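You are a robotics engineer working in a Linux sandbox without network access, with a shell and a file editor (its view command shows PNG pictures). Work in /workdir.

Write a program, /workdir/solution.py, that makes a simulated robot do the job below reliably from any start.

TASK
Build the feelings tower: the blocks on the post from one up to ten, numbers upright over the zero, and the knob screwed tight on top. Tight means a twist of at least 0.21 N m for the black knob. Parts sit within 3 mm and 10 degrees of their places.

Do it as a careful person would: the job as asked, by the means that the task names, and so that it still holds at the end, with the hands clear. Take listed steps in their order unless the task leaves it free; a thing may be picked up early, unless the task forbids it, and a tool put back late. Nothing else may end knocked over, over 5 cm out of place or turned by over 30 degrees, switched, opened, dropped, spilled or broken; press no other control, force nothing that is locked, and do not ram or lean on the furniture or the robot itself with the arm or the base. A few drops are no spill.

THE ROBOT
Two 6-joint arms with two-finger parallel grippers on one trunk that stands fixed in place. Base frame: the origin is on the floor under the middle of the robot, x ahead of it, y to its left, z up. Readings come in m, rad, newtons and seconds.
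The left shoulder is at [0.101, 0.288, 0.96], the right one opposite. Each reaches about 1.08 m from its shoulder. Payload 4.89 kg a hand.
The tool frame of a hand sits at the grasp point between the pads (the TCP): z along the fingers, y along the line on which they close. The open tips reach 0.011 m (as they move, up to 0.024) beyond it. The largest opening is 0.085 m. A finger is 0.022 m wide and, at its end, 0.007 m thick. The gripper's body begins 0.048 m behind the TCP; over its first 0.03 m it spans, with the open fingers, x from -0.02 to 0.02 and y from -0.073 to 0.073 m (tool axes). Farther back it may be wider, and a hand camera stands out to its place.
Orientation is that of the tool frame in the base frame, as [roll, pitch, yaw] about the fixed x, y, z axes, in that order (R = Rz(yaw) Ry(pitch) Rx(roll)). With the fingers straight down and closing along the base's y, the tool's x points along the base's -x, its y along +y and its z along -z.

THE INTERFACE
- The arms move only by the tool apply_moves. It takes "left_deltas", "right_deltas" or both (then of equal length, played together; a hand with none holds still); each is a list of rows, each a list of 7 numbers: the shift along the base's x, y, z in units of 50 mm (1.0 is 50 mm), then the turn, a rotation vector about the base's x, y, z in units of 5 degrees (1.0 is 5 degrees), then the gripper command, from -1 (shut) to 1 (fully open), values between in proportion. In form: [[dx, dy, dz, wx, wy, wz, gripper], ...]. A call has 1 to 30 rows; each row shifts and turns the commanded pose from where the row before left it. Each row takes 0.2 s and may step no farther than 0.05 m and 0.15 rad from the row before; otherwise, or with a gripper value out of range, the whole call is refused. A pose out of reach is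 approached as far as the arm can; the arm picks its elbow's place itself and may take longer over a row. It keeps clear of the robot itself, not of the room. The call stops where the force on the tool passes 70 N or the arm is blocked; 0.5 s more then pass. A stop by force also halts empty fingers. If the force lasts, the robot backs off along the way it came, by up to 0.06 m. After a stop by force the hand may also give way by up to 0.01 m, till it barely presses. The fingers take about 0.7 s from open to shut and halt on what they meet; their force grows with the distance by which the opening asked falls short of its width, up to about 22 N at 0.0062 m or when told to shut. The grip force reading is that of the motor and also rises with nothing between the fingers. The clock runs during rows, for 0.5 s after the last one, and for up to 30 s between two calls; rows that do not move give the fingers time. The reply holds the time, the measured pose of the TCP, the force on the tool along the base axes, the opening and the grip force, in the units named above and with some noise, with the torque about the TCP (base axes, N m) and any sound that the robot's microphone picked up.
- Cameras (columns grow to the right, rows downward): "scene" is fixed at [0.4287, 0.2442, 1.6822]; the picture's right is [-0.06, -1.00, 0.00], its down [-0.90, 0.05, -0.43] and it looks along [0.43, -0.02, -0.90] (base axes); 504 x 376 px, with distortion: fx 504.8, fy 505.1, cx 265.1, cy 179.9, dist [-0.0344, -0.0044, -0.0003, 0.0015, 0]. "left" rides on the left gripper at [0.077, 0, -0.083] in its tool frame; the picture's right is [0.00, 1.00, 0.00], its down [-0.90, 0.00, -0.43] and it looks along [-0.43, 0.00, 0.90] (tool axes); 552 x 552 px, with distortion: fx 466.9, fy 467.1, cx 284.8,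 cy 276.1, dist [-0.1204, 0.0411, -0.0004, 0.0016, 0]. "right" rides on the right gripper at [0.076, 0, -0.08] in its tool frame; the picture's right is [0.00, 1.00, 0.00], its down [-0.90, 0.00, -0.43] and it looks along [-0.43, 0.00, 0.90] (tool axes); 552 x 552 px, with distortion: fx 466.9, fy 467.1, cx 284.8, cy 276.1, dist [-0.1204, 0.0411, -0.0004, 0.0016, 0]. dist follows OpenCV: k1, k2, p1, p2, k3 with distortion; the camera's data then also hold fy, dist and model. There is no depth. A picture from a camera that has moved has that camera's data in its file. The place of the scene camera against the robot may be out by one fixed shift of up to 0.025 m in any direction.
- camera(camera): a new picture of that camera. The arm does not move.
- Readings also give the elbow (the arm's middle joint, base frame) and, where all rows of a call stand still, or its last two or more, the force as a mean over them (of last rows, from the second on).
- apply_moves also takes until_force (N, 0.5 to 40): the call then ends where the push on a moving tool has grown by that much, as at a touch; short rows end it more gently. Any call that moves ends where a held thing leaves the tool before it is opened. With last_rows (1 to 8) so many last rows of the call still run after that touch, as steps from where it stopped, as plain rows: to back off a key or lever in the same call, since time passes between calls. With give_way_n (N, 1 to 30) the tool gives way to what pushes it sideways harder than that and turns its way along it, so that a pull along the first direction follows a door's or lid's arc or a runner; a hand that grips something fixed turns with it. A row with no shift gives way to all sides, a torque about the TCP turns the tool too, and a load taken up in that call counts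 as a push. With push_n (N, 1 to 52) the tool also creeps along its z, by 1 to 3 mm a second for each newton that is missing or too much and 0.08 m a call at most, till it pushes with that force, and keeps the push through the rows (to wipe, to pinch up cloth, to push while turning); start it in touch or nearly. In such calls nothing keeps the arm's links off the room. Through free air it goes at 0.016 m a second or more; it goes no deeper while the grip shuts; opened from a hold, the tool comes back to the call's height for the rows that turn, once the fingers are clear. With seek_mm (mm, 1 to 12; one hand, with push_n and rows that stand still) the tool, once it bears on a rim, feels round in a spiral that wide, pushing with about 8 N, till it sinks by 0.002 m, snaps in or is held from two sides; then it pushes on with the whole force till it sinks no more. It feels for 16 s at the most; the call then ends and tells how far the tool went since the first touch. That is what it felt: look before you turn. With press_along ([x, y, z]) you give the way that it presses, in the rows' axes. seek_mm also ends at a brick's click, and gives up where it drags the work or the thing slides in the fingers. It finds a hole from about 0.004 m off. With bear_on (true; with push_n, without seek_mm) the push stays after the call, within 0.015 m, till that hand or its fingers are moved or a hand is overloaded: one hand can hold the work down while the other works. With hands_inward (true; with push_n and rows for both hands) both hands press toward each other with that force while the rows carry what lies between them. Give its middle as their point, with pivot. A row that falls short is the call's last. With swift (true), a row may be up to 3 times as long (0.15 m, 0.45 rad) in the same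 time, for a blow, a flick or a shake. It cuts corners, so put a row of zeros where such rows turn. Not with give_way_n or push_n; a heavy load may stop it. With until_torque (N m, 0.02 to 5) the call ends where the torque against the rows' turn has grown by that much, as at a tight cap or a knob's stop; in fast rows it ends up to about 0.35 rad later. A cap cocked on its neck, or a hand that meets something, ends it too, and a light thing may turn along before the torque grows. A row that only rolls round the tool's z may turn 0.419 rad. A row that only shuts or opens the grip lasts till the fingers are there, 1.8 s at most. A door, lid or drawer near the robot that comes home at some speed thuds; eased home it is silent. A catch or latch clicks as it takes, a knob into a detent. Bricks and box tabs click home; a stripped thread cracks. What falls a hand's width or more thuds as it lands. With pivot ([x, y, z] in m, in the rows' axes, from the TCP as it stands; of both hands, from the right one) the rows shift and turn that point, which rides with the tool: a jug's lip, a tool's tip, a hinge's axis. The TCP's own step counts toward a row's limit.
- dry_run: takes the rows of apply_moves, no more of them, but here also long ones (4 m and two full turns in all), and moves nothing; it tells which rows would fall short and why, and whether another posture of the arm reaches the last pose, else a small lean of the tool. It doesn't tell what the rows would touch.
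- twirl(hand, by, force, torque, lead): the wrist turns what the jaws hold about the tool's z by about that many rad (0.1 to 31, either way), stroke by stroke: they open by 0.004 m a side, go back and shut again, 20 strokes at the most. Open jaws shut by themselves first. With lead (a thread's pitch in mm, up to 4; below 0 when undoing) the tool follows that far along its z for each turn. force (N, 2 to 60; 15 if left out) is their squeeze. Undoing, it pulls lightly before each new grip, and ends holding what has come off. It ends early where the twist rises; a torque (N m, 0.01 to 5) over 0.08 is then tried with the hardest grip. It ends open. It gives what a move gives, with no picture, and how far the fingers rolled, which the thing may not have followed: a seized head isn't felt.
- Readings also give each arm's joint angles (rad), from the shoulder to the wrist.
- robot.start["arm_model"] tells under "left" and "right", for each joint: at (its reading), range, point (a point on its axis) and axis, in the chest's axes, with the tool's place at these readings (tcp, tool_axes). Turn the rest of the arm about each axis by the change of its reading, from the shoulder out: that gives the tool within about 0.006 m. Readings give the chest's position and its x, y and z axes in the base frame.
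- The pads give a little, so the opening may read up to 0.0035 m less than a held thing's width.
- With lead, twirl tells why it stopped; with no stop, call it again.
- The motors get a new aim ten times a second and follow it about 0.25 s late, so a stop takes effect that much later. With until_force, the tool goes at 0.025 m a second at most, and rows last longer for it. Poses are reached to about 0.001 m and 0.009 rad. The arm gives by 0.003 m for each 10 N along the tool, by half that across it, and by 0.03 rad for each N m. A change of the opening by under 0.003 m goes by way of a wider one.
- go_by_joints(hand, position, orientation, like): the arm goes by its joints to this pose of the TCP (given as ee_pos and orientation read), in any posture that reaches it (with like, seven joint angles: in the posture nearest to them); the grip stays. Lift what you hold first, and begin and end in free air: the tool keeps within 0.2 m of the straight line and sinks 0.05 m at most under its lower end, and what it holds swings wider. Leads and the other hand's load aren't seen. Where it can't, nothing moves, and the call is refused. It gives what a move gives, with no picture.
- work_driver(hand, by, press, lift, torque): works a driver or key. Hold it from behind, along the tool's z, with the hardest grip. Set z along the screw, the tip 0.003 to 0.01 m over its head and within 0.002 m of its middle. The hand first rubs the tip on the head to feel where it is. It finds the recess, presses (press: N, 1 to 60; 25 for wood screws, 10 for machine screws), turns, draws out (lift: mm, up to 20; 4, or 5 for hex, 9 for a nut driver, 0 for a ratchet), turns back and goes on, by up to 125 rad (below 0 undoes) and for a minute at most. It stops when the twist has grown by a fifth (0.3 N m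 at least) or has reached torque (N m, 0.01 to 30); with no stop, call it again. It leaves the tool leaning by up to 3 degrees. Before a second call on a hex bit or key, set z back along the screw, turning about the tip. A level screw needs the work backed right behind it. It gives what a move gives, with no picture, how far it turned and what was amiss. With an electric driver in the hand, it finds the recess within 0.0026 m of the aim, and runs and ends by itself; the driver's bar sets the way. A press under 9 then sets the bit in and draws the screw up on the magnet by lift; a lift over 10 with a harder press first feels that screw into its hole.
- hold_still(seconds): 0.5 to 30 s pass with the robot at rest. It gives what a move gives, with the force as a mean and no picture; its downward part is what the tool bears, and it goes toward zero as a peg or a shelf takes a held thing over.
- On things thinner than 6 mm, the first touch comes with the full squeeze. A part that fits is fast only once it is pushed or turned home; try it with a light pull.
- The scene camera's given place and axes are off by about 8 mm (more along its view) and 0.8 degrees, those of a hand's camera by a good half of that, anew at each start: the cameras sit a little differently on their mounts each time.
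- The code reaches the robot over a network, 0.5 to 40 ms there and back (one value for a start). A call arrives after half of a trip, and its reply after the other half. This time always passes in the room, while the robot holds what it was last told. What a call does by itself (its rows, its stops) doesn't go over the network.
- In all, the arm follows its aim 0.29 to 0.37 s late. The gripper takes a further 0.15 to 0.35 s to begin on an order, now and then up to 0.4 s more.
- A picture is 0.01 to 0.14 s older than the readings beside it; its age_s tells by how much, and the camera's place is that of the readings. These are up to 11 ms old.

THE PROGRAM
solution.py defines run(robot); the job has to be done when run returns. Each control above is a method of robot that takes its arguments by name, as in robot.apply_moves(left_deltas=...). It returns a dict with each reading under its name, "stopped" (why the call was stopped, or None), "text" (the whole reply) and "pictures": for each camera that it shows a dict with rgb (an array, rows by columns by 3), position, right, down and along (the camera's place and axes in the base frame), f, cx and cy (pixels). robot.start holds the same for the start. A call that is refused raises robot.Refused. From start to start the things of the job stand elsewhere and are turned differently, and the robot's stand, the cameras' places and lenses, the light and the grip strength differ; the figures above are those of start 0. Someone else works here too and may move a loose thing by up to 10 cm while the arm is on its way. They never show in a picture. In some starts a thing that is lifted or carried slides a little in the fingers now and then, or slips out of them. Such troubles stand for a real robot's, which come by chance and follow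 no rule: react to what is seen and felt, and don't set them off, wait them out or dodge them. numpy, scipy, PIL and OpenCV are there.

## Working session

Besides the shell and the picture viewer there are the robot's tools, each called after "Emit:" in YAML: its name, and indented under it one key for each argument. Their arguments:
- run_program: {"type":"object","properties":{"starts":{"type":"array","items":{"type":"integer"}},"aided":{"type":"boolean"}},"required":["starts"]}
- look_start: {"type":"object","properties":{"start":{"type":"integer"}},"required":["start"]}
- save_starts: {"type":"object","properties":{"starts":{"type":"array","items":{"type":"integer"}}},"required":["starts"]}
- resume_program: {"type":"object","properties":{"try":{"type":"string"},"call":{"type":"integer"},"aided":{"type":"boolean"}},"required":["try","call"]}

Start 0 reads:
time_s: 0.0
left_ee_pos: [0.5364, 0.4275, 1.0943]
left_orientation: [3.142, 0.0, 3.142]
left_force: [-0.2, -0.3, 0.1]
left_moment: [0.0, 0.02, -0.03]
left_grip_width: 0.0853
left_grasp_force: 0.0
left_joint angles: [-0.302, -0.075, 0.0, 1.768, 1.691, 1.571, -0.302]
left_elbow: [0.0298, 0.4026, 1.3822]
right_ee_pos: [0.5493, -0.1115, 1.0872]
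right_orientation: [3.139, 0.0, 3.139]
right_force: [-0.7, 0.7, -0.4]
right_moment: [-0.01, -0.02, 0.01]
right_grip_width: 0.0851
right_grasp_force: 0.0
right_joint angles: [0.328, 0.175, 0.0, 1.524, 1.7, 1.569, 0.33]
right_elbow: [0.1276, -0.3893, 1.3792]
chest position: [0.0002, 0.0001, 0.96]
chest axes: [[1.0, -0.0004, 0.0], [0.0004, 1.0, 0.0], [0.0, 0.0, 1.0]]
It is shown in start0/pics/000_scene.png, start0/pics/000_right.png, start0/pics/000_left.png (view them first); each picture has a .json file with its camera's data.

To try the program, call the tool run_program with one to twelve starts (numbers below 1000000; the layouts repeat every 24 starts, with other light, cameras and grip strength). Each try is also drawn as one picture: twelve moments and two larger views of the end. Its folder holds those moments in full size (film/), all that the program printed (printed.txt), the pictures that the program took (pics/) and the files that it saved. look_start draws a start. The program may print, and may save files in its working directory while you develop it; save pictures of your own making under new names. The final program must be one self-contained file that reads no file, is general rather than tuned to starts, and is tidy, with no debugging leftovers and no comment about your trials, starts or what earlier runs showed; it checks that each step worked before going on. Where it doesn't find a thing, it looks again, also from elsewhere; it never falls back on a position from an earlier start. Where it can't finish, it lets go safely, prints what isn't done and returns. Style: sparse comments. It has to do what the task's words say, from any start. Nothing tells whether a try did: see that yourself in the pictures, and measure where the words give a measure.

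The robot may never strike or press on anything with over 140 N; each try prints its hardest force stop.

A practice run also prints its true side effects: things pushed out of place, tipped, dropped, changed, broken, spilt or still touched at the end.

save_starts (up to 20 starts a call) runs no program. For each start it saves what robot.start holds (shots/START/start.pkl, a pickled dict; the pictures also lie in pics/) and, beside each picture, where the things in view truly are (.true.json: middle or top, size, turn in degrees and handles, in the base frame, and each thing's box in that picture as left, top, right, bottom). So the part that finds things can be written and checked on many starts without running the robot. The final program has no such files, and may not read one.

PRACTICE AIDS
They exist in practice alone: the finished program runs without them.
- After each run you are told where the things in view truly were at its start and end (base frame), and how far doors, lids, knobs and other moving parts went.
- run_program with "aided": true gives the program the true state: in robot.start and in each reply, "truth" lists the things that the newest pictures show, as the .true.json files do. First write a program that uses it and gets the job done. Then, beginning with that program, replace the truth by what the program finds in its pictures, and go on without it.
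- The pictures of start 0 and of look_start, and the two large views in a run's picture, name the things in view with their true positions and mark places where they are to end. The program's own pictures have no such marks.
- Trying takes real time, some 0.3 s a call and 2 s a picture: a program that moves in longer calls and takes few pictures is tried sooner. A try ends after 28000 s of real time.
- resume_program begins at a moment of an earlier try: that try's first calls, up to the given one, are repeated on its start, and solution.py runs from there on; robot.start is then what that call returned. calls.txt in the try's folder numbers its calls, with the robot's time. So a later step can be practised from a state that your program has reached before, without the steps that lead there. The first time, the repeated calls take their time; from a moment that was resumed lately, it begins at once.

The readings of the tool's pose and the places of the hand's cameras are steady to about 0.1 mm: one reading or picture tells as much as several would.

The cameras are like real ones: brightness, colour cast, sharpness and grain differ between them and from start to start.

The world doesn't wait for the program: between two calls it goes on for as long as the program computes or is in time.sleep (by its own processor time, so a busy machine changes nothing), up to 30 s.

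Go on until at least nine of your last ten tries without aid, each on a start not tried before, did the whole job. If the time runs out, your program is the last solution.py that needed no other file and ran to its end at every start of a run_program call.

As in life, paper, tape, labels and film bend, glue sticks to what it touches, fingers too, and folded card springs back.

```bash
cd /workdir; ls -laR . | head -50; cat start0/pics/*.json; nproc; free -g; python3 -c "import cv2, scipy, numpy, sys; print(cv2.__version__, scipy.__version__, numpy.__version__, sys.version)"
```

```text
.:
total 16
drwxr-xr-x  4 agent agent 4096 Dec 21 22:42 .
drwxr-xr-x 22 root  root  4096 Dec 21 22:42 ..
drwxr-xr-x  2 agent agent 4096 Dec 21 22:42 pics
drwxr-xr-x  3 agent agent 4096 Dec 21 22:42 start0

./pics:
total 8
drwxr-xr-x 2 agent agent 4096 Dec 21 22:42 .
drwxr-xr-x 4 agent agent 4096 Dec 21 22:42 ..

./start0:
total 12
drwxr-xr-x 3 agent agent 4096 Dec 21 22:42 .
drwxr-xr-x 4 agent agent 4096 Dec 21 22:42 ..
drwxr-xr-x 2 agent agent 4096 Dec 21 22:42 pics

./start0/pics:
total 992
drwxr-xr-x 2 agent agent   4096 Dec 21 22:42 .
drwxr-xr-x 3 agent agent   4096 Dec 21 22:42 ..
-rw-r--r-- 1 agent agent    275 Jan  1  1970 000_left.json
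-rw-r--r-- 1 agent agent 361011 Jan  1  1970 000_left.png
-rw-r--r-- 1 agent agent    275 Jan  1  1970 000_right.json
-rw-r--r-- 1 agent agent 357747 Jan  1  1970 000_right.png
-rw-r--r-- 1 agent agent    278 Jan  1  1970 000_scene.json
-rw-r--r-- 1 agent agent 270049 Jan  1  1970 000_scene.png
{"position": [0.4593, 0.4275, 1.1778], "right": [0.0009, 1.0, 0.0001], "down": [0.9028, -0.0009, 0.4302], "along": [0.4302, -0.0003, -0.9028], "f": 466.9, "cx": 284.8, "cy": 276.1, "fy": 467.1, "dist": [-0.1204, 0.0411, -0.0004, 0.0016, 0], "model": "radial", "age_s": 0.069}{"position": [0.4732, -0.1114, 1.1672], "right": [0.0013, 1.0, 0.0012], "down": [0.9022, -0.0018, 0.4313], "along": [0.4313, 0.0005, -0.9022], "f": 466.9, "cx": 284.8, "cy": 276.1, "fy": 467.1, "dist": [-0.1204, 0.0411, -0.0004, 0.0016, 0], "model": "radial", "age_s": 0.081}{"position": [0.4287, 0.2442, 1.6822], "right": [-0.0558, -0.9984, 0.0], "down": [-0.9024, 0.0504, -0.428], "along": [0.4273, -0.0239, -0.9038], "f": 504.8, "cx": 265.1, "cy": 179.9, "fy": 505.1, "dist": [-0.0344, -0.0044, -0.0003, 0.0015, 0], "model": "radial", "age_s": 0.084}2
               total        used        free      shared  buff/cache   available
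Mem:               3           0           3           0           0           3
Swap:              0           0           0
4.12.0 1.16.1 2.3.5 3.13.15 (main, Aug  5 2026, 12:25:43) [GCC 15.3.0]
```

View /workdir/start0/pics/000_scene.png

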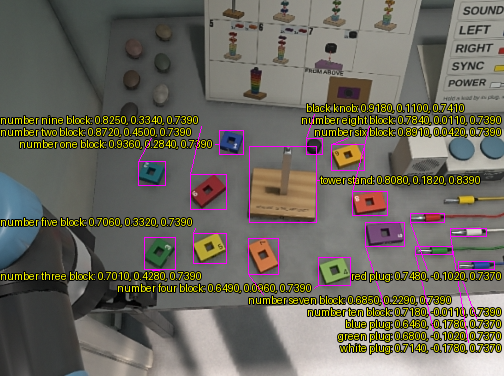

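View /workdir/start0/pics/000_right.png

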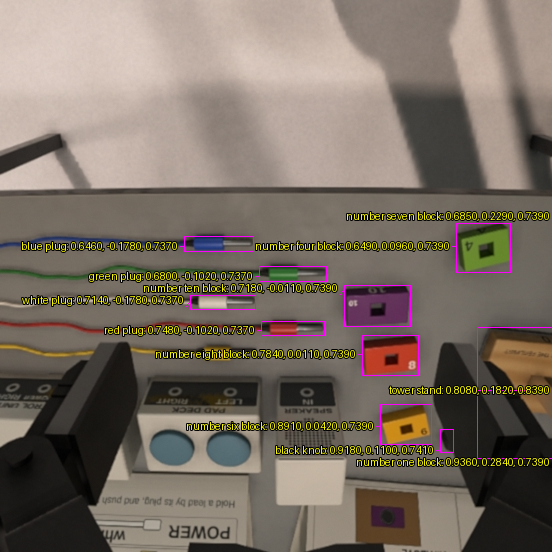

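View /workdir/start0/pics/000_left.png

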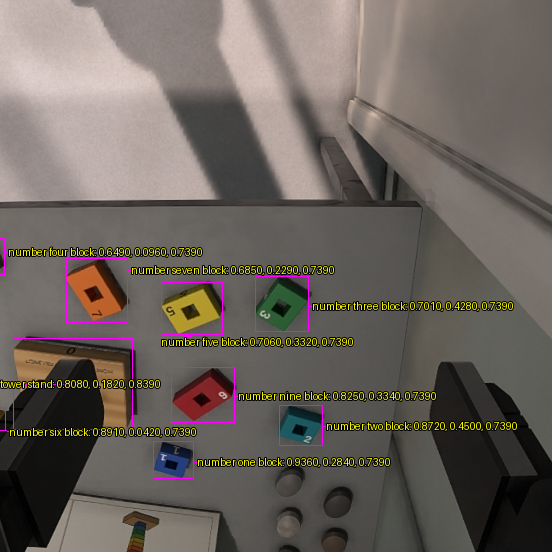

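Emit:
save_starts:
  starts: [0,1,2,3,4,5,6,7,8,9,10,11]

```text
shots/0: start.pkl, pics/000_scene.true.json, pics/000_right.true.json, pics/000_left.true.json
shots/1: start.pkl, pics/000_scene.true.json, pics/000_right.true.json, pics/000_left.true.json
shots/2: start.pkl, pics/000_scene.true.json, pics/000_right.true.json, pics/000_left.true.json
shots/3: start.pkl, pics/000_scene.true.json, pics/000_right.true.json, pics/000_left.true.json
shots/4: start.pkl, pics/000_scene.true.json, pics/000_right.true.json, pics/000_left.true.json
shots/5: start.pkl, pics/000_scene.true.json, pics/000_right.true.json, pics/000_left.true.json
shots/6: start.pkl, pics/000_scene.true.json, pics/000_right.true.json, pics/000_left.true.json
shots/7: start.pkl, pics/000_scene.true.json, pics/000_right.true.json, pics/000_left.true.json
shots/8: start.pkl, pics/000_scene.true.json, pics/000_right.true.json, pics/000_left.true.json
shots/9: start.pkl, pics/000_scene.true.json, pics/000_right.true.json, pics/000_left.true.json
shots/10: start.pkl, pics/000_scene.true.json, pics/000_right.true.json, pics/000_left.true.json
shots/11: start.pkl, pics/000_scene.true.json, pics/000_right.true.json, pics/000_left.true.json
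```

Emit:
look_start:
  start: 1

```text
time_s: 0.0
left_ee_pos: [0.414, 0.378, 1.0818]
left_orientation: [-3.141, 0.0, -3.141]
left_force: [0.1, 0.3, -0.6]
left_moment: [0.0, -0.01, 0.01]
left_grip_width: 0.0853
left_grasp_force: 0.0
left_joint angles: [-0.269, -0.387, 0.0, 2.035, 1.646, 1.571, -0.269]
left_elbow: [-0.0939, 0.3729, 1.3524]
right_ee_pos: [0.6015, -0.0649, 1.0141]
right_orientation: [3.141, 0.0, 3.141]
right_force: [-0.1, 0.8, 1.0]
right_moment: [-0.01, 0.01, -0.02]
right_grip_width: 0.085
right_grasp_force: 0.2
right_joint angles: [0.372, 0.372, 0.0, 1.456, 1.827, 1.571, 0.372]
right_elbow: [0.2028, -0.3556, 1.3562]
chest position: [-0.0001, 0.0, 0.9601]
chest axes: [[1.0, -0.0004, 0.0], [0.0004, 1.0, 0.0], [0.0, 0.0, 1.0]]
pictures: runs/002_start1/pics/000_scene.png, runs/002_start1/pics/000_right.png, runs/002_start1/pics/000_left.png
```

```bash
cd /workdir; ls shots/0 shots/0/pics; cat shots/0/pics/000_scene.true.json; python3 -c "
import pickle
d=pickle.load(open('shots/0/start.pkl','rb'))
for k,v in d.items():
    if k=='pictures':
        for c,p in v.items(): print(c,{a:(b if a!='rgb' else b.shape) for a,b in p.items()})
    else: print(k,repr(v))
"
```

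```text
shots/0:
pics
start.pkl

shots/0/pics:
000_left.json
000_left.png
000_left.true.json
000_right.json
000_right.png
000_right.true.json
000_scene.json
000_scene.png
000_scene.true.json
{"time_s": 0.0, "things": [{"name": "tower stand", "centre": [0.808, 0.182, 0.839], "size": [0.13, 0.1, 0.218], "yaw": -97.0, "tilt": 0, "foot_top_z": [0.73, 0.948], "box": [249, 146, 316, 222]}, {"name": "number one block", "centre": [0.936, 0.284, 0.739], "size": [0.04, 0.038, 0.018], "yaw": -110.0, "tilt": 0, "foot_top_z": [0.73, 0.748], "box": [219, 130, 243, 154]}, {"name": "number two block", "centre": [0.872, 0.45, 0.739], "size": [0.043, 0.038, 0.018], "yaw": 70.0, "tilt": 0, "foot_top_z": [0.73, 0.748], "box": [138, 161, 165, 185]}, {"name": "number three block", "centre": [0.701, 0.428, 0.739], "size": [0.046, 0.038, 0.018], "yaw": -34.0, "tilt": 0, "foot_top_z": [0.73, 0.748], "box": [144, 237, 175, 269]}, {"name": "number four block", "centre": [0.649, 0.096, 0.739], "size": [0.049, 0.038, 0.018], "yaw": -75.0, "tilt": 0, "foot_top_z": [0.73, 0.748], "box": [318, 257, 350, 285]}, {"name": "number five block", "centre": [0.706, 0.332, 0.739], "size": [0.052, 0.038, 0.018], "yaw": -66.0, "tilt": 0, "foot_top_z": [0.73, 0.748], "box": [193, 233, 226, 263]}, {"name": "number six block", "centre": [0.891, 0.042, 0.739], "size": [0.055, 0.038, 0.018], "yaw": 107.0, "tilt": 0, "foot_top_z": [0.73, 0.748], "box": [331, 144, 364, 170]}, {"name": "number seven block", "centre": [0.685, 0.229, 0.739], "size": [0.058, 0.038, 0.018], "yaw": 22.0, "tilt": 0, "foot_top_z": [0.73, 0.748], "box": [248, 238, 278, 274]}, {"name": "number eight block", "centre": [0.784, 0.011, 0.739], "size": [0.061, 0.038, 0.018], "yaw": 96.0, "tilt": 0, "foot_top_z": [0.73, 0.748], "box": [352, 191, 387, 215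]}, {"name": "number nine block", "centre": [0.825, 0.334, 0.739], "size": [0.064, 0.038, 0.018], "yaw": 129.0, "tilt": 0, "foot_top_z": [0.73, 0.748], "box": [190, 174, 226, 209]}, {"name": "number ten block", "centre": [0.718, -0.011, 0.739], "size": [0.067, 0.038, 0.018], "yaw": -87.0, "tilt": 0, "foot_top_z": [0.73, 0.748], "box": [365, 222, 404, 246]}, {"name": "black knob", "centre": [0.918, 0.11, 0.741], "size": [0.03, 0.029, 0.022], "yaw": 51.0, "tilt": 0, "foot_top_z": [0.73, 0.751], "box": [306, 138, 322, 154]}, {"name": "blue plug", "centre": [0.646, -0.178, 0.737], "size": [0.015, 0.015, 0.07], "yaw": 0.0, "tilt": 90, "foot_top_z": [0.729, 0.746], "box": [458, 261, 494, 269]}, {"name": "green plug", "centre": [0.68, -0.102, 0.737], "size": [0.015, 0.015, 0.07], "yaw": 0.0, "tilt": 90, "foot_top_z": [0.729, 0.746], "box": [415, 246, 452, 254]}, {"name": "white plug", "centre": [0.714, -0.178, 0.737], "size": [0.015, 0.015, 0.07], "yaw": 0.0, "tilt": 90, "foot_top_z": [0.729, 0.746], "box": [450, 228, 486, 236]}, {"name": "red plug", "centre": [0.748, -0.102, 0.737], "size": [0.015, 0.015, 0.07], "yaw": 0.0, "tilt": 90, "foot_top_z": [0.729, 0.746], "box": [410, 213, 444, 222]}]}stopped None
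text 'time_s: 0.0\nleft_ee_pos: [0.5364, 0.4275, 1.0943]\nleft_orientation: [3.142, 0.0, 3.142]\nleft_force: [-0.2, -0.3, 0.1]\nleft_moment: [0.0, 0.02, -0.03]\nleft_grip_width: 0.0853\nleft_grasp_force: 0.0\nleft_joint angles: [-0.302, -0.075, 0.0, 1.768, 1.691, 1.571, -0.302]\nleft_elbow: [0.0298, 0.4026, 1.3822]\nright_ee_pos: [0.5493, -0.1115, 1.0872]\nright_orientation: [3.139, 0.0, 3.139]\nright_force: [-0.7, 0.7, -0.4]\nright_moment: [-0.01, -0.02, 0.01]\nright_grip_width: 0.0851\nright_grasp_force: 0.0\nright_joint angles: [0.328, 0.175, 0.0, 1.524, 1.7, 1.569, 0.33]\nright_elbow: [0.1276, -0.3893, 1.3792]\nchest position: [0.0002, 0.0001, 0.96]\nchest axes: [[1.0, -0.0004, 0.0], [0.0004, 1.0, 0.0], [0.0, 0.0, 1.0]]'
time_s 0.0
left_ee_pos [0.5364, 0.4275, 1.0943]
left_orientation [3.142, 0.0, 3.142]
left_force [-0.2, -0.3, 0.1]
left_moment [0.0, 0.02, -0.03]
left_grip_width 0.0853
left_grasp_force 0.0
left_joint angles [-0.302, -0.075, 0.0, 1.768, 1.691, 1.571, -0.302]
left_elbow [0.0298, 0.4026, 1.3822]
right_ee_pos [0.5493, -0.1115, 1.0872]
right_orientation [3.139, 0.0, 3.139]
right_force [-0.7, 0.7, -0.4]
right_moment [-0.01, -0.02, 0.01]
right_grip_width 0.0851
right_grasp_force 0.0
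right_joint angles [0.328, 0.175, 0.0, 1.524, 1.7, 1.569, 0.33]
right_elbow [0.1276, -0.3893, 1.3792]
chest position [0.0002, 0.0001, 0.96]
chest axes [[1.0, -0.0004, 0.0], [0.0004, 1.0, 0.0], [0.0, 0.0, 1.0]]
scene {'position': array([0.4287, 0.2442, 1.6822]), 'right': array([-0.0558, -0.9984,  0.    ]), 'down': array([-0.9024,  0.0504, -0.428 ]), 'along': array([ 0.4273, -0.0239, -0.9038]), 'f': 504.8, 'cx': 265.1, 'cy': 179.9, 'fy': 505.1, 'dist': array([-0.0344, -0.0044, -0.0003,  0.0015,  0.    ]), 'model': 'radial', 'age_s': 0.084, 'rgb': (376, 504, 3)}
right {'position': array([ 0.4732, -0.1114,  1.1672]), 'right': array([0.0013, 1.    , 0.0012]), 'down': array([ 0.9022, -0.0018,  0.4313]), 'along': array([ 4.313e-01,  5.000e-04, -9.022e-01]), 'f': 466.9, 'cx': 284.8, 'cy': 276.1, 'fy': 467.1, 'dist': array([-0.1204,  0.0411, -0.0004,  0.0016,  0.    ]), 'model': 'radial', 'age_s': 0.081, 'rgb': (552, 552, 3)}
left {'position': array([0.4593, 0.4275, 1.1778]), 'right': array([9.e-04, 1.e+00, 1.e-04]), 'down': array([ 9.028e-01, -9.000e-04,  4.302e-01]), 'along': array([ 4.302e-01, -3.000e-04, -9.028e-01]), 'f': 466.9, 'cx': 284.8, 'cy': 276.1, 'fy': 467.1, 'dist': array([-0.1204,  0.0411, -0.0004,  0.0016,  0.    ]), 'model': 'radial', 'age_s': 0.069, 'rgb': (552, 552, 3)}
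arm_model {'left': {'at': [-0.30177, -0.07592, 0.0, 1.76767, 1.69192, 1.5708, -0.30212], 'range': [[-2.96706, 2.96706], [-1.65806, 1.95477], [0.0, 0.0], [0.03491, 2.86234], [-1.15192, 4.76475], [-2.96706, 2.96706], [-3.05433, 3.05433]], 'point': [[0.06, 0.42, 0.0], [0.101, 0.2882, 0.0], [0.101, 0.2882, 0.0], [0.0313, 0.4037, 0.4238], [0.4029, 0.5194, 0.3764], [0.4406, 0.3981, 0.3764], [0.5361, 0.4278, 0.2765]], 'axis': [[0.0, 0.0, -1.0], [-0.2971, 0.9548, 0.0], [0.0, 0.0, 0.0], [-0.2971, 0.9548, 0.0], [0.2971, -0.9548, 0.0], [0.9548, 0.2971, 0.0001], [-0.0001, 0.0, 1.0]], 'slides': [False, False, False, False, False, False, False], 'tcp': [0.5361, 0.4278, 0.1344], 'tool_axes': [[-1.0, 0.0004, -0.0001], [0.0004, 1.0, 0.0], [0.0001, 0.0, -1.0]]}, 'right': {'at': [0.32882, 0.17418, 0.0, 1.52385, 1.69908, 1.56992, 0.32969], 'range': [[-2.96706, 2.96706], [-1.65806, 1.95477], [0.0, 0.0], [0.03491, 2.86234], [-1.15192, 4.76475], [-2.96706, 2.96706], [-3.05433, 3.05433]], 'point': [[0.06, -0.42, 0.0], [0.0154, -0.2894, 0.0], [0.0154, -0.2894, 0.0], [0.1274, -0.3896, 0.4186], [0.4954, -0.264, 0.3689], [0.4544, -0.1438, 0.3689], [0.5491, -0.1114, 0.269]], 'axis': [[0.0, 0.0, 1.0], [-0.323, 0.9464, 0.0], [0.0, 0.0, 0.0], [-0.323, 0.9464, 0.0], [0.323, -0.9464, 0.0], [-0.9464, -0.323, -0.0012], [0.0008, 0.0013, -1.0]], 'slides': [False, False, False, False, False, False, False], 'tcp': [0.5493, -0.1112, 0.127], 'tool_axes': [[-1.0, 0.0008, -0.0008], [0.0008, 1.0, 0.0013], [0.0008, 0.0013, -1.0]]}}
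```

```bash
cd /workdir; mkdir -p v; python3 -c "
import cv2,numpy as np
ims=[cv2.imread(f'shots/{i}/pics/000_scene.png') for i in range(12)]
print([i.shape for i in ims])
cv2.imwrite('v/s0.png',cv2.resize(ims[0],None,fx=3,fy=3,interpolation=cv2.INTER_CUBIC))
ims=[cv2.resize(i,(504,376)) for i in ims]
cv2.imwrite('v/all.png',np.vstack([np.hstack(ims[r*3:r*3+3]) for r in range(4)]))
"
```

```text
[(376, 504, 3), (376, 504, 3), (376, 504, 3), (376, 504, 3), (376, 504, 3), (376, 504, 3), (376, 504, 3), (376, 504, 3), (376, 504, 3), (376, 504, 3), (376, 504, 3), (376, 504, 3)]
```

View /workdir/v/s0.png

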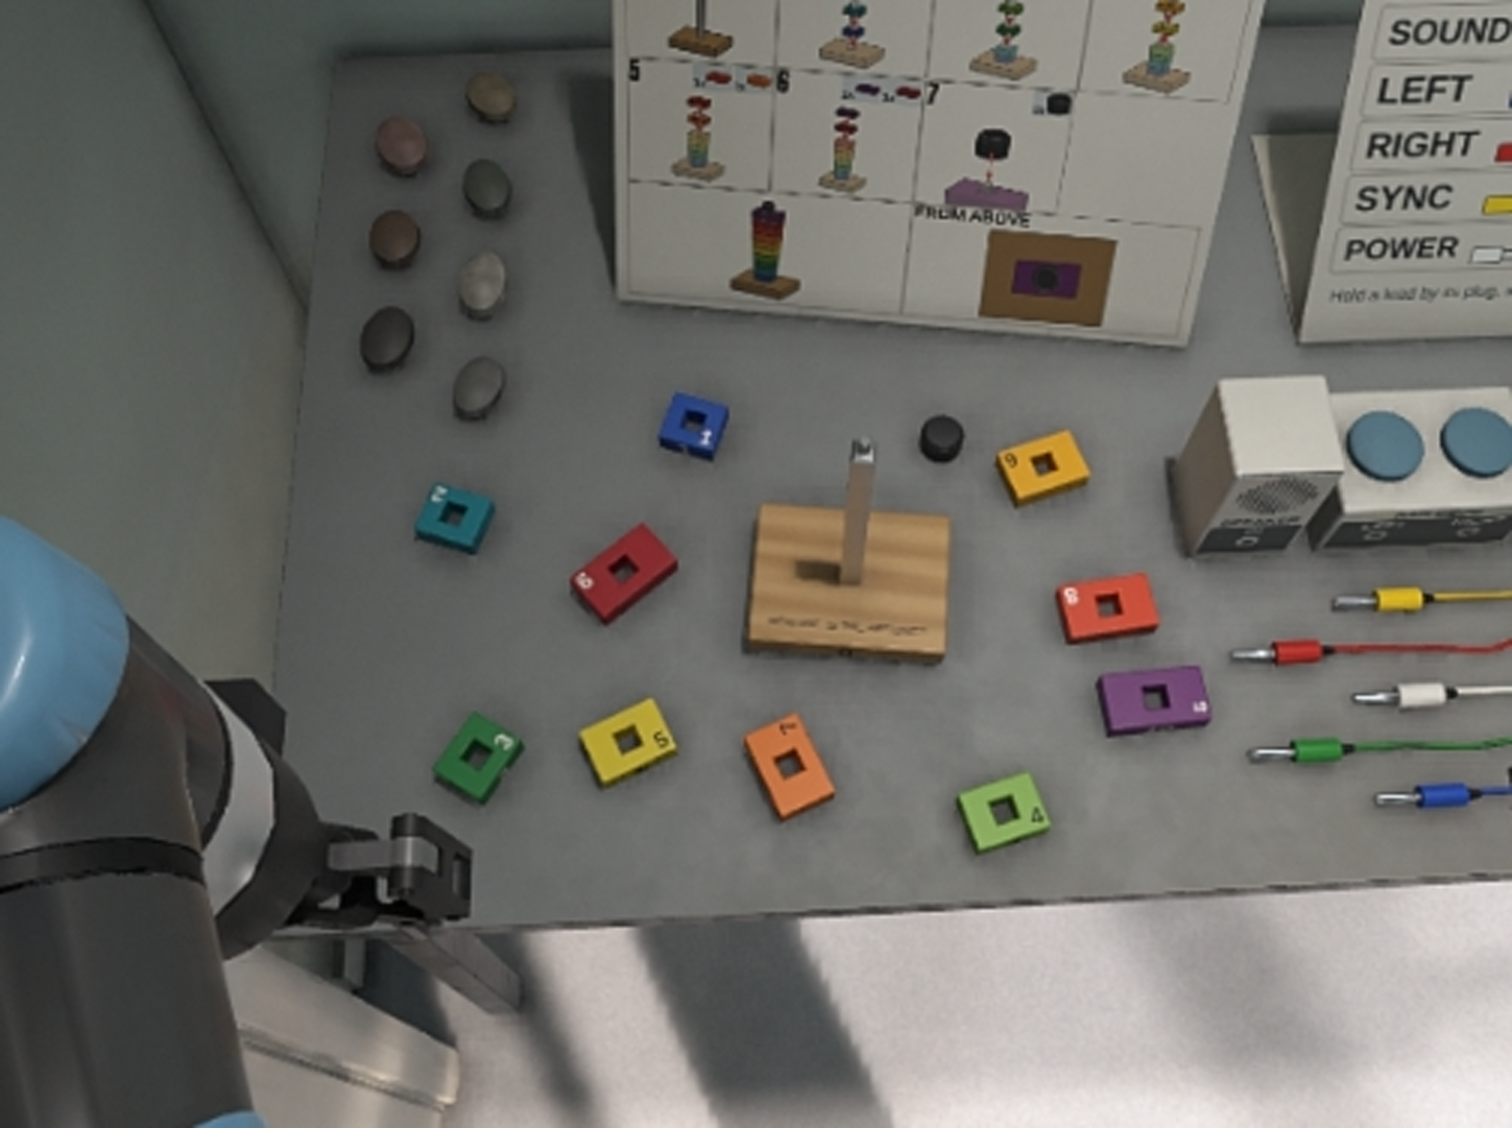

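View /workdir/v/all.png

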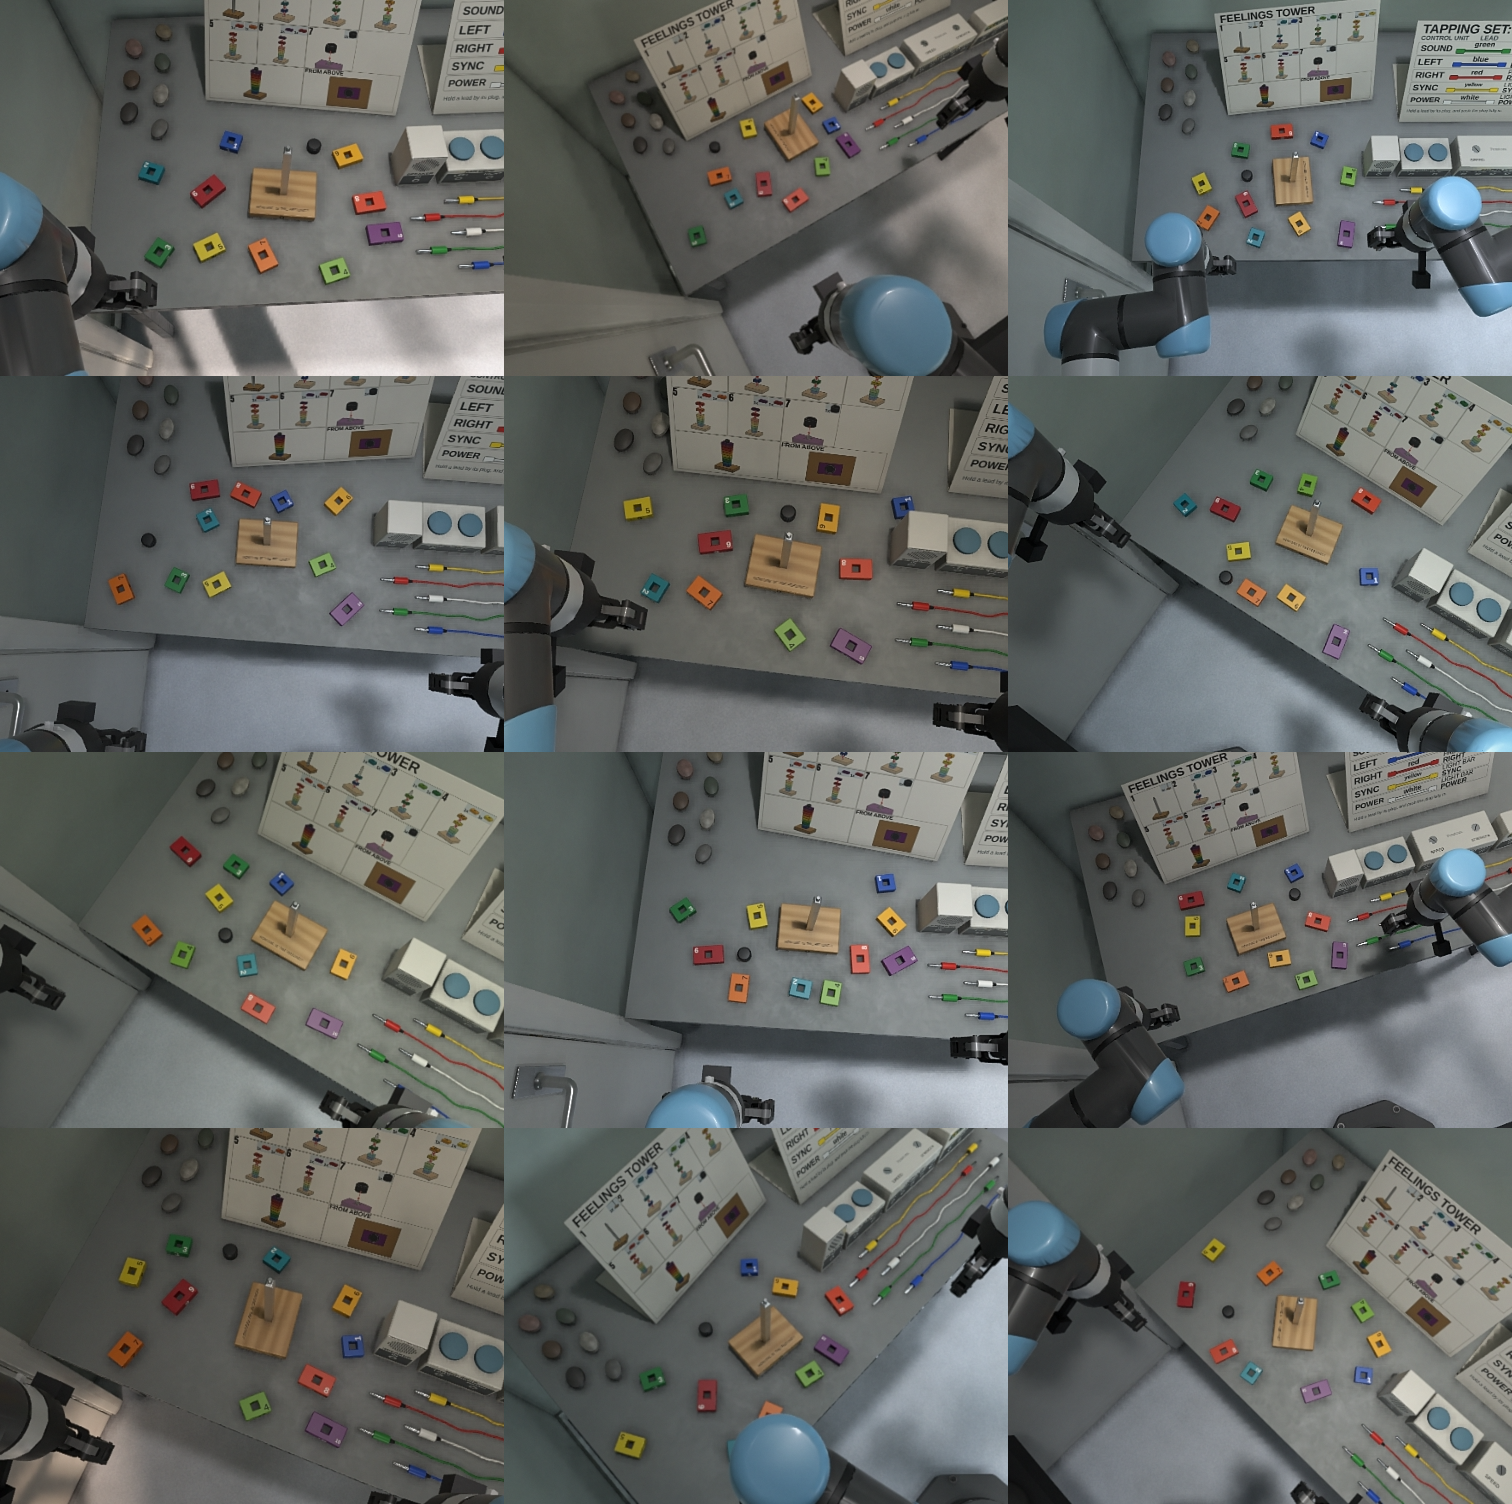

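Emit:
save_starts:
  starts: [12,13,14,15,16,17,18,19,20,21,22,23]

```text
shots/12: start.pkl, pics/000_scene.true.json, pics/000_right.true.json, pics/000_left.true.json
shots/13: start.pkl, pics/000_scene.true.json, pics/000_right.true.json, pics/000_left.true.json
shots/14: start.pkl, pics/000_scene.true.json, pics/000_right.true.json, pics/000_left.true.json
shots/15: start.pkl, pics/000_scene.true.json, pics/000_right.true.json, pics/000_left.true.json
shots/16: start.pkl, pics/000_scene.true.json, pics/000_right.true.json, pics/000_left.true.json
shots/17: start.pkl, pics/000_scene.true.json, pics/000_right.true.json, pics/000_left.true.json
shots/18: start.pkl, pics/000_scene.true.json, pics/000_right.true.json, pics/000_left.true.json
shots/19: start.pkl, pics/000_scene.true.json, pics/000_right.true.json, pics/000_left.true.json
shots/20: start.pkl, pics/000_scene.true.json, pics/000_right.true.json, pics/000_left.true.json
shots/21: start.pkl, pics/000_scene.true.json, pics/000_right.true.json, pics/000_left.true.json
shots/22: start.pkl, pics/000_scene.true.json, pics/000_right.true.json, pics/000_left.true.json
shots/23: start.pkl, pics/000_scene.true.json, pics/000_right.true.json, pics/000_left.true.json
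```

```bash
cd /workdir; python3 -c "
import json,pickle,glob
for s in range(24):
    T={}
    for c in ['scene','left','right']:
        for t in json.load(open(f'shots/{s}/pics/000_{c}.true.json'))['things']: T[t['name']]=t
    d=pickle.load(open(f'shots/{s}/start.pkl','rb'))
    st=T['tower stand']
    print(s,'stand',st['centre'],st['yaw'],st['size'],'L',d['left_ee_pos'],'R',d['right_ee_pos'], 'chest',d['chest position'])
    print('    ',' '.join(f\"{n}:({T[k]['centre'][0]:.2f},{T[k]['centre'][1]:.2f},{T[k]['yaw']:.0f},t{T[k]['tilt']})\" if k in T else f'{n}:--' for n,k in [(i+1,f'number {w} block') for i,w in enumerate('one two three four five six seven eight nine ten'.split())]+[('k','black knob')]))
"; python3 -c "
import cv2,numpy as np
ims=[cv2.imread(f'/workdir/shots/{i}/pics/000_scene.png') for i in range(12,24)]
cv2.imwrite('/workdir/v/all2.png',np.vstack([np.hstack(ims[r*3:r*3+3]) for r in range(4)]))
"
```

```text
0 stand [0.808, 0.182, 0.839] -97.0 [0.13, 0.1, 0.218] L [0.5364, 0.4275, 1.0943] R [0.5493, -0.1115, 1.0872] chest [0.0002, 0.0001, 0.96]
     1:(0.94,0.28,-110,t0) 2:(0.87,0.45,70,t0) 3:(0.70,0.43,-34,t0) 4:(0.65,0.10,-75,t0) 5:(0.71,0.33,-66,t0) 6:(0.89,0.04,107,t0) 7:(0.69,0.23,22,t0) 8:(0.78,0.01,96,t0) 9:(0.82,0.33,129,t0) 10:(0.72,-0.01,-87,t0) k:(0.92,0.11,51,t0)
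1 stand [0.837, 0.175, 0.839] -178.0 [0.13, 0.1, 0.218] L [0.414, 0.378, 1.0818] R [0.6015, -0.0649, 1.0141] chest [-0.0001, 0.0, 0.9601]
     1:(0.81,0.06,-95,t0) 2:(0.75,0.40,179,t0) 3:(0.71,0.53,167,t0) 4:(0.71,0.15,-27,t0) 5:(0.91,0.27,-15,t0) 6:(0.89,0.07,-174,t0) 7:(0.83,0.41,-103,t0) 8:(0.67,0.26,95,t0) 9:(0.75,0.31,156,t0) 10:(0.73,0.05,2,t0) k:(0.91,0.38,-106,t0)
2 stand [0.806, 0.146, 0.839] 4.0 [0.13, 0.1, 0.218] L [0.5146, 0.3445, 1.0626] R [0.5587, -0.0448, 1.0862] chest [0.0001, -0.0, 0.96]
     1:(0.93,0.07,65,t0) 2:(0.65,0.24,161,t0) 3:(0.90,0.29,80,t0) 4:(0.82,-0.01,-13,t0) 5:(0.80,0.39,-154,t0) 6:(0.69,0.13,-150,t0) 7:(0.71,0.37,149,t0) 8:(0.96,0.17,-86,t0) 9:(0.74,0.27,26,t0) 10:(0.66,0.01,170,t0) k:(0.82,0.27,-72,t0)
3 stand [0.808, 0.234, 0.839] -90.0 [0.13, 0.1, 0.218] L [0.448, 0.4435, 1.0639] R [0.5519, -0.0981, 0.9967] chest [0.0001, 0.0, 0.9601]
     1:(0.91,0.21,-59,t0) 2:(0.85,0.37,31,t0) 3:(0.71,0.42,-21,t0) 4:(0.77,0.11,-64,t0) 5:(0.71,0.34,121,t0) 6:(0.92,0.08,-41,t0) 7:(0.68,0.54,29,t0) 8:(0.92,0.29,68,t0) 9:(0.92,0.38,103,t0) 10:(0.68,0.05,-44,t0) k:(0.80,0.50,143,t0)
4 stand [0.793, 0.202, 0.839] -94.0 [0.13, 0.1, 0.218] L [0.6258, 0.4344, 1.0422] R [0.5574, -0.0582, 1.0309] chest [0.0002, -0.0001, 0.9601]
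     1:(0.94,-0.02,15,t0) 2:(0.72,0.44,158,t0) 3:(0.91,0.31,104,t0) 4:(0.67,0.18,-137,t0) 5:(0.88,0.50,-72,t0) 6:(0.90,0.12,177,t0) 7:(0.72,0.34,-121,t0) 8:(0.80,0.07,95,t0) 9:(0.83,0.34,-76,t0) 10:(0.66,0.06,-114,t0) k:(0.90,0.20,136,t0)
5 stand [0.824, 0.22, 0.839] -80.0 [0.13, 0.1, 0.218] L [0.5624, 0.4805, 1.0475] R [0.5556, -0.0739, 1.0274] chest [-0.0001, -0.0, 0.9599]
     1:(0.81,0.05,-57,t0) 2:(0.73,0.51,-104,t0) 3:(0.88,0.39,96,t0) 4:(0.93,0.29,-164,t0) 5:(0.70,0.34,129,t0) 6:(0.68,0.18,-93,t0) 7:(0.64,0.26,-91,t0) 8:(0.97,0.15,87,t0) 9:(0.77,0.42,97,t0) 10:(0.65,0.04,8,t0) k:(0.64,0.33,-70,t0)
6 stand [0.805, 0.16, 0.839] -90.0 [0.13, 0.1, 0.218] L [0.4796, 0.434, 1.0] R [0.5543, -0.0818, 1.0551] chest [-0.0001, -0.0001, 0.96]
     1:(0.90,0.23,74,t0) 2:(0.71,0.20,-141,t0) 3:(0.89,0.34,-96,t0) 4:(0.66,0.33,12,t0) 5:(0.80,0.33,-111,t0) 6:(0.81,0.03,5,t0) 7:(0.66,0.43,-107,t0) 8:(0.64,0.14,90,t0) 9:(0.86,0.46,-103,t0) 10:(0.68,0.01,-85,t0) k:(0.74,0.28,107,t0)
7 stand [0.809, 0.24, 0.839] -92.0 [0.13, 0.1, 0.218] L [0.4665, 0.3717, 1.0174] R [0.5602, 0.0031, 1.066] chest [-0.0, 0.0, 0.96]
     1:(0.93,0.07,99,t0) 2:(0.68,0.25,80,t0) 3:(0.84,0.52,-51,t0) 4:(0.67,0.19,-8,t0) 5:(0.83,0.35,14,t0) 6:(0.84,0.06,-137,t0) 7:(0.67,0.38,-3,t0) 8:(0.75,0.13,4,t0) 9:(0.74,0.45,98,t0) 10:(0.75,0.04,-59,t0) k:(0.74,0.38,60,t0)
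8 stand [0.798, 0.215, 0.839] -87.0 [0.13, 0.1, 0.218] L [0.5867, 0.481, 1.0853] R [0.6412, -0.084, 0.9917] chest [-0.0, 0.0, 0.96]
     1:(0.92,0.07,101,t0) 2:(0.94,0.23,-38,t0) 3:(0.75,0.39,-89,t0) 4:(0.63,0.13,90,t0) 5:(0.85,0.37,-16,t0) 6:(0.71,0.18,82,t0) 7:(0.68,0.30,94,t0) 8:(0.77,0.06,56,t0) 9:(0.93,0.35,86,t0) 10:(0.67,0.03,-23,t0) k:(0.86,0.09,89,t0)
9 stand [0.808, 0.203, 0.839] -174.0 [0.13, 0.1, 0.218] L [0.4919, 0.356, 1.0117] R [0.5536, -0.0864, 1.0203] chest [-0.0, -0.0, 0.9601]
     1:(0.82,0.04,24,t0) 2:(0.93,0.24,74,t0) 3:(0.89,0.43,-80,t0) 4:(0.65,0.17,-47,t0) 5:(0.80,0.49,6,t0) 6:(0.90,0.08,-8,t0) 7:(0.66,0.43,-15,t0) 8:(0.73,0.08,-96,t0) 9:(0.79,0.38,-18,t0) 10:(0.66,0.03,-96,t0) k:(0.92,0.33,-31,t0)
10 stand [0.788, 0.166, 0.839] -95.0 [0.13, 0.1, 0.218] L [0.5565, 0.3849, 1.0367] R [0.5535, -0.0893, 1.0167] chest [-0.0, -0.0001, 0.9599]
     1:(0.95,0.06,-133,t0) 2:(0.67,0.37,-38,t0) 3:(0.90,0.39,-114,t0) 4:(0.67,0.15,-103,t0) 5:(0.83,0.51,30,t0) 6:(0.85,0.04,35,t0) 7:(0.67,0.28,110,t0) 8:(0.74,-0.02,167,t0) 9:(0.79,0.34,135,t0) 10:(0.67,0.08,9,t0) k:(0.90,0.24,164,t0)
11 stand [0.816, 0.261, 0.839] -142.0 [0.13, 0.1, 0.218] L [0.5633, 0.4682, 1.0494] R [0.56, -0.0206, 1.0768] chest [-0.0002, -0.0001, 0.9599]
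     1:(0.84,0.05,-55,t0) 2:(0.65,0.25,9,t0) 3:(0.96,0.28,153,t0) 4:(0.96,0.16,74,t0) 5:(0.81,0.55,-174,t0) 6:(0.92,0.08,69,t0) 7:(0.87,0.40,-6,t0) 8:(0.65,0.34,-19,t0) 9:(0.68,0.51,40,t0) 10:(0.73,0.11,152,t0) k:(0.72,0.40,0,t0)
12 stand [0.808, 0.198, 0.839] 95.0 [0.13, 0.1, 0.218] L [0.5277, 0.3128, 0.9875] R [0.5531, -0.0908, 1.0289] chest [0.0, -0.0003, 0.9601]
     1:(0.81,-0.02,6,t0) 2:(0.92,0.18,-135,t0) 3:(0.71,0.20,-118,t0) 4:(0.64,0.12,-79,t0) 5:(0.74,0.37,-25,t0) 6:(0.90,0.03,-97,t0) 7:(0.92,0.36,157,t0) 8:(0.76,0.06,-79,t0) 9:(0.92,0.27,-38,t0) 10:(0.67,0.02,-126,t0) k:(0.81,0.32,75,t0)
13 stand [0.85, 0.287, 0.839] -67.0 [0.13, 0.1, 0.218] L [0.5365, 0.4033, 0.9947] R [0.56, -0.0203, 1.0764] chest [0.0002, -0.0, 0.9599]
     1:(0.74,0.15,72,t0) 2:(0.67,0.17,1,t0) 3:(0.80,0.42,22,t0) 4:(0.83,0.16,-169,t0) 5:(0.72,0.48,-33,t0) 6:(0.92,0.12,-135,t0) 7:(0.67,0.40,-140,t0) 8:(0.75,0.07,-180,t0) 9:(0.70,0.25,-39,t0) 10:(0.64,0.11,4,t0) k:(0.79,0.50,-63,t0)
14 stand [0.788, 0.214, 0.839] -75.0 [0.13, 0.1, 0.218] L [0.6058, 0.3924, 1.0008] R [0.6141, -0.0553, 1.005] chest [-0.0002, 0.0002, 0.9601]
     1:(0.66,0.11,-106,t0) 2:(0.79,0.35,57,t0) 3:(0.71,0.49,-47,t0) 4:(0.91,0.24,154,t0) 5:(0.69,0.41,176,t0) 6:(0.75,0.08,65,t0) 7:(0.91,0.35,-104,t0) 8:(0.92,0.16,49,t0) 9:(0.85,0.06,-1,t0) 10:(0.66,0.23,-31,t0) k:(0.65,0.32,-121,t0)
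15 stand [0.875, 0.225, 0.839] 18.0 [0.13, 0.1, 0.218] L [0.4886, 0.4553, 0.9951] R [0.56, -0.0247, 1.0525] chest [-0.0001, -0.0, 0.9599]
     1:(0.97,0.00,-138,t0) 2:(0.74,0.42,-165,t0) 3:(0.87,0.46,30,t0) 4:(0.71,0.11,73,t0) 5:(0.83,0.35,48,t0) 6:(0.93,0.08,-6,t0) 7:(0.70,0.54,-111,t0) 8:(0.82,0.10,120,t0) 9:(0.73,0.33,-106,t0) 10:(0.67,0.20,61,t0) k:(0.90,0.37,48,t0)
16 stand [0.81, 0.302, 0.839] -90.0 [0.13, 0.1, 0.218] L [0.4359, 0.5521, 1.0633] R [0.4728, 0.0363, 1.0862] chest [0.0, -0.0002, 0.9599]
     1:(0.92,0.46,-80,t0) 2:(0.71,0.45,-172,t0) 3:(0.79,0.43,63,t0) 4:(0.93,0.39,131,t0) 5:(0.76,0.15,-76,t0) 6:(0.86,0.16,78,t0) 7:(0.64,0.44,-15,t0) 8:(0.70,0.30,158,t0) 9:(0.68,0.58,172,t0) 10:(0.66,0.13,-96,t0) k:(0.83,0.56,17,t0)
17 stand [0.796, 0.204, 0.839] -90.0 [0.13, 0.1, 0.218] L [0.6351, 0.4577, 1.0616] R [0.5596, -0.0322, 1.0195] chest [-0.0, -0.0, 0.96]
     1:(0.62,0.18,99,t0) 2:(0.94,0.24,5,t0) 3:(0.72,0.39,61,t0) 4:(0.68,0.17,-81,t0) 5:(0.69,0.28,65,t0) 6:(0.93,0.11,43,t0) 7:(0.83,0.09,-177,t0) 8:(0.76,0.06,-103,t0) 9:(0.81,0.37,-59,t0) 10:(0.68,0.08,-74,t0) k:(0.91,0.35,25,t0)
18 stand [0.811, 0.224, 0.839] 156.0 [0.13, 0.1, 0.218] L [0.6011, 0.4574, 0.9963] R [0.5603, -0.0128, 1.0129] chest [-0.0002, -0.0002, 0.9599]
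     1:(0.93,0.02,154,t0) 2:(0.89,0.47,119,t0) 3:(0.92,0.39,-131,t0) 4:(0.78,0.05,80,t0) 5:(0.71,0.43,34,t0) 6:(0.88,0.10,-35,t0) 7:(0.69,0.05,-178,t0) 8:(0.68,0.24,-71,t0) 9:(0.67,0.34,164,t0) 10:(0.63,-0.03,90,t0) k:(0.65,0.51,-82,t0)
19 stand [0.871, 0.221, 0.839] -3.0 [0.13, 0.1, 0.218] L [0.4636, 0.4007, 1.0739] R [0.5605, -0.0034, 1.0013] chest [-0.0001, -0.0001, 0.9599]
     1:(0.81,0.04,110,t0) 2:(0.66,0.28,110,t0) 3:(0.80,0.32,-145,t0) 4:(0.68,0.11,-27,t0) 5:(0.66,0.45,146,t0) 6:(0.95,0.08,164,t0) 7:(0.75,0.21,103,t0) 8:(0.80,0.11,180,t0) 9:(0.88,0.50,-127,t0) 10:(0.64,0.03,-177,t0) k:(0.74,0.43,-131,t0)
20 stand [0.805, 0.16, 0.839] -90.0 [0.13, 0.1, 0.218] L [0.4873, 0.4251, 1.0014] R [0.5604, 0.0008, 1.0473] chest [0.0001, -0.0002, 0.9599]
     1:(0.91,0.27,-177,t0) 2:(0.73,0.47,86,t0) 3:(0.71,0.32,167,t0) 4:(0.91,0.20,-77,t0) 5:(0.68,0.21,-115,t0) 6:(0.79,0.32,61,t0) 7:(0.71,0.39,-151,t0) 8:(0.69,0.10,-111,t0) 9:(0.88,0.37,180,t0) 10:(0.71,0.02,6,t0) k:(0.90,0.45,-77,t0)
21 stand [0.897, 0.192, 0.839] -172.0 [0.13, 0.1, 0.218] L [0.4958, 0.3662, 1.0227] R [0.5604, 0.0022, 1.0349] chest [0.0002, 0.0, 0.9601]
     1:(0.67,0.19,-73,t0) 2:(0.83,0.34,113,t0) 3:(0.65,0.35,129,t0) 4:(0.73,0.32,151,t0) 5:(0.79,0.08,121,t0) 6:(0.75,0.20,34,t0) 7:(0.76,0.51,25,t0) 8:(0.94,0.05,-39,t0) 9:(0.85,0.47,-64,t0) 10:(0.66,0.03,-4,t0) k:(0.91,0.34,-74,t0)
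22 stand [0.809, 0.235, 0.839] -101.0 [0.13, 0.1, 0.218] L [0.5012, 0.4565, 1.0728] R [0.5517, -0.0997, 1.0033] chest [0.0001, -0.0, 0.96]
     1:(0.85,0.04,-18,t0) 2:(0.74,0.50,-95,t0) 3:(0.66,0.26,74,t0) 4:(0.67,0.19,-65,t0) 5:(0.70,0.08,11,t0) 6:(0.94,0.25,46,t0) 7:(0.83,0.52,-158,t0) 8:(0.92,0.15,-69,t0) 9:(0.96,0.34,165,t0) 10:(0.70,0.36,-33,t0) k:(0.86,0.41,-97,t0)
23 stand [0.797, 0.307, 0.839] -175.0 [0.13, 0.1, 0.218] L [0.4243, 0.5237, 1.0217] R [0.5582, 0.0508, 1.0217] chest [-0.0, -0.0, 0.9601]
     1:(0.77,0.19,51,t0) 2:(0.78,0.48,-118,t0) 3:(0.90,0.48,172,t0) 4:(0.68,0.26,-77,t0) 5:(0.68,0.45,148,t0) 6:(0.62,0.25,-90,t0) 7:(0.68,0.53,102,t0) 8:(0.89,0.17,-46,t0) 9:(0.68,0.37,172,t0) 10:(0.64,0.14,-101,t0) k:(0.73,0.62,81,t0)
```

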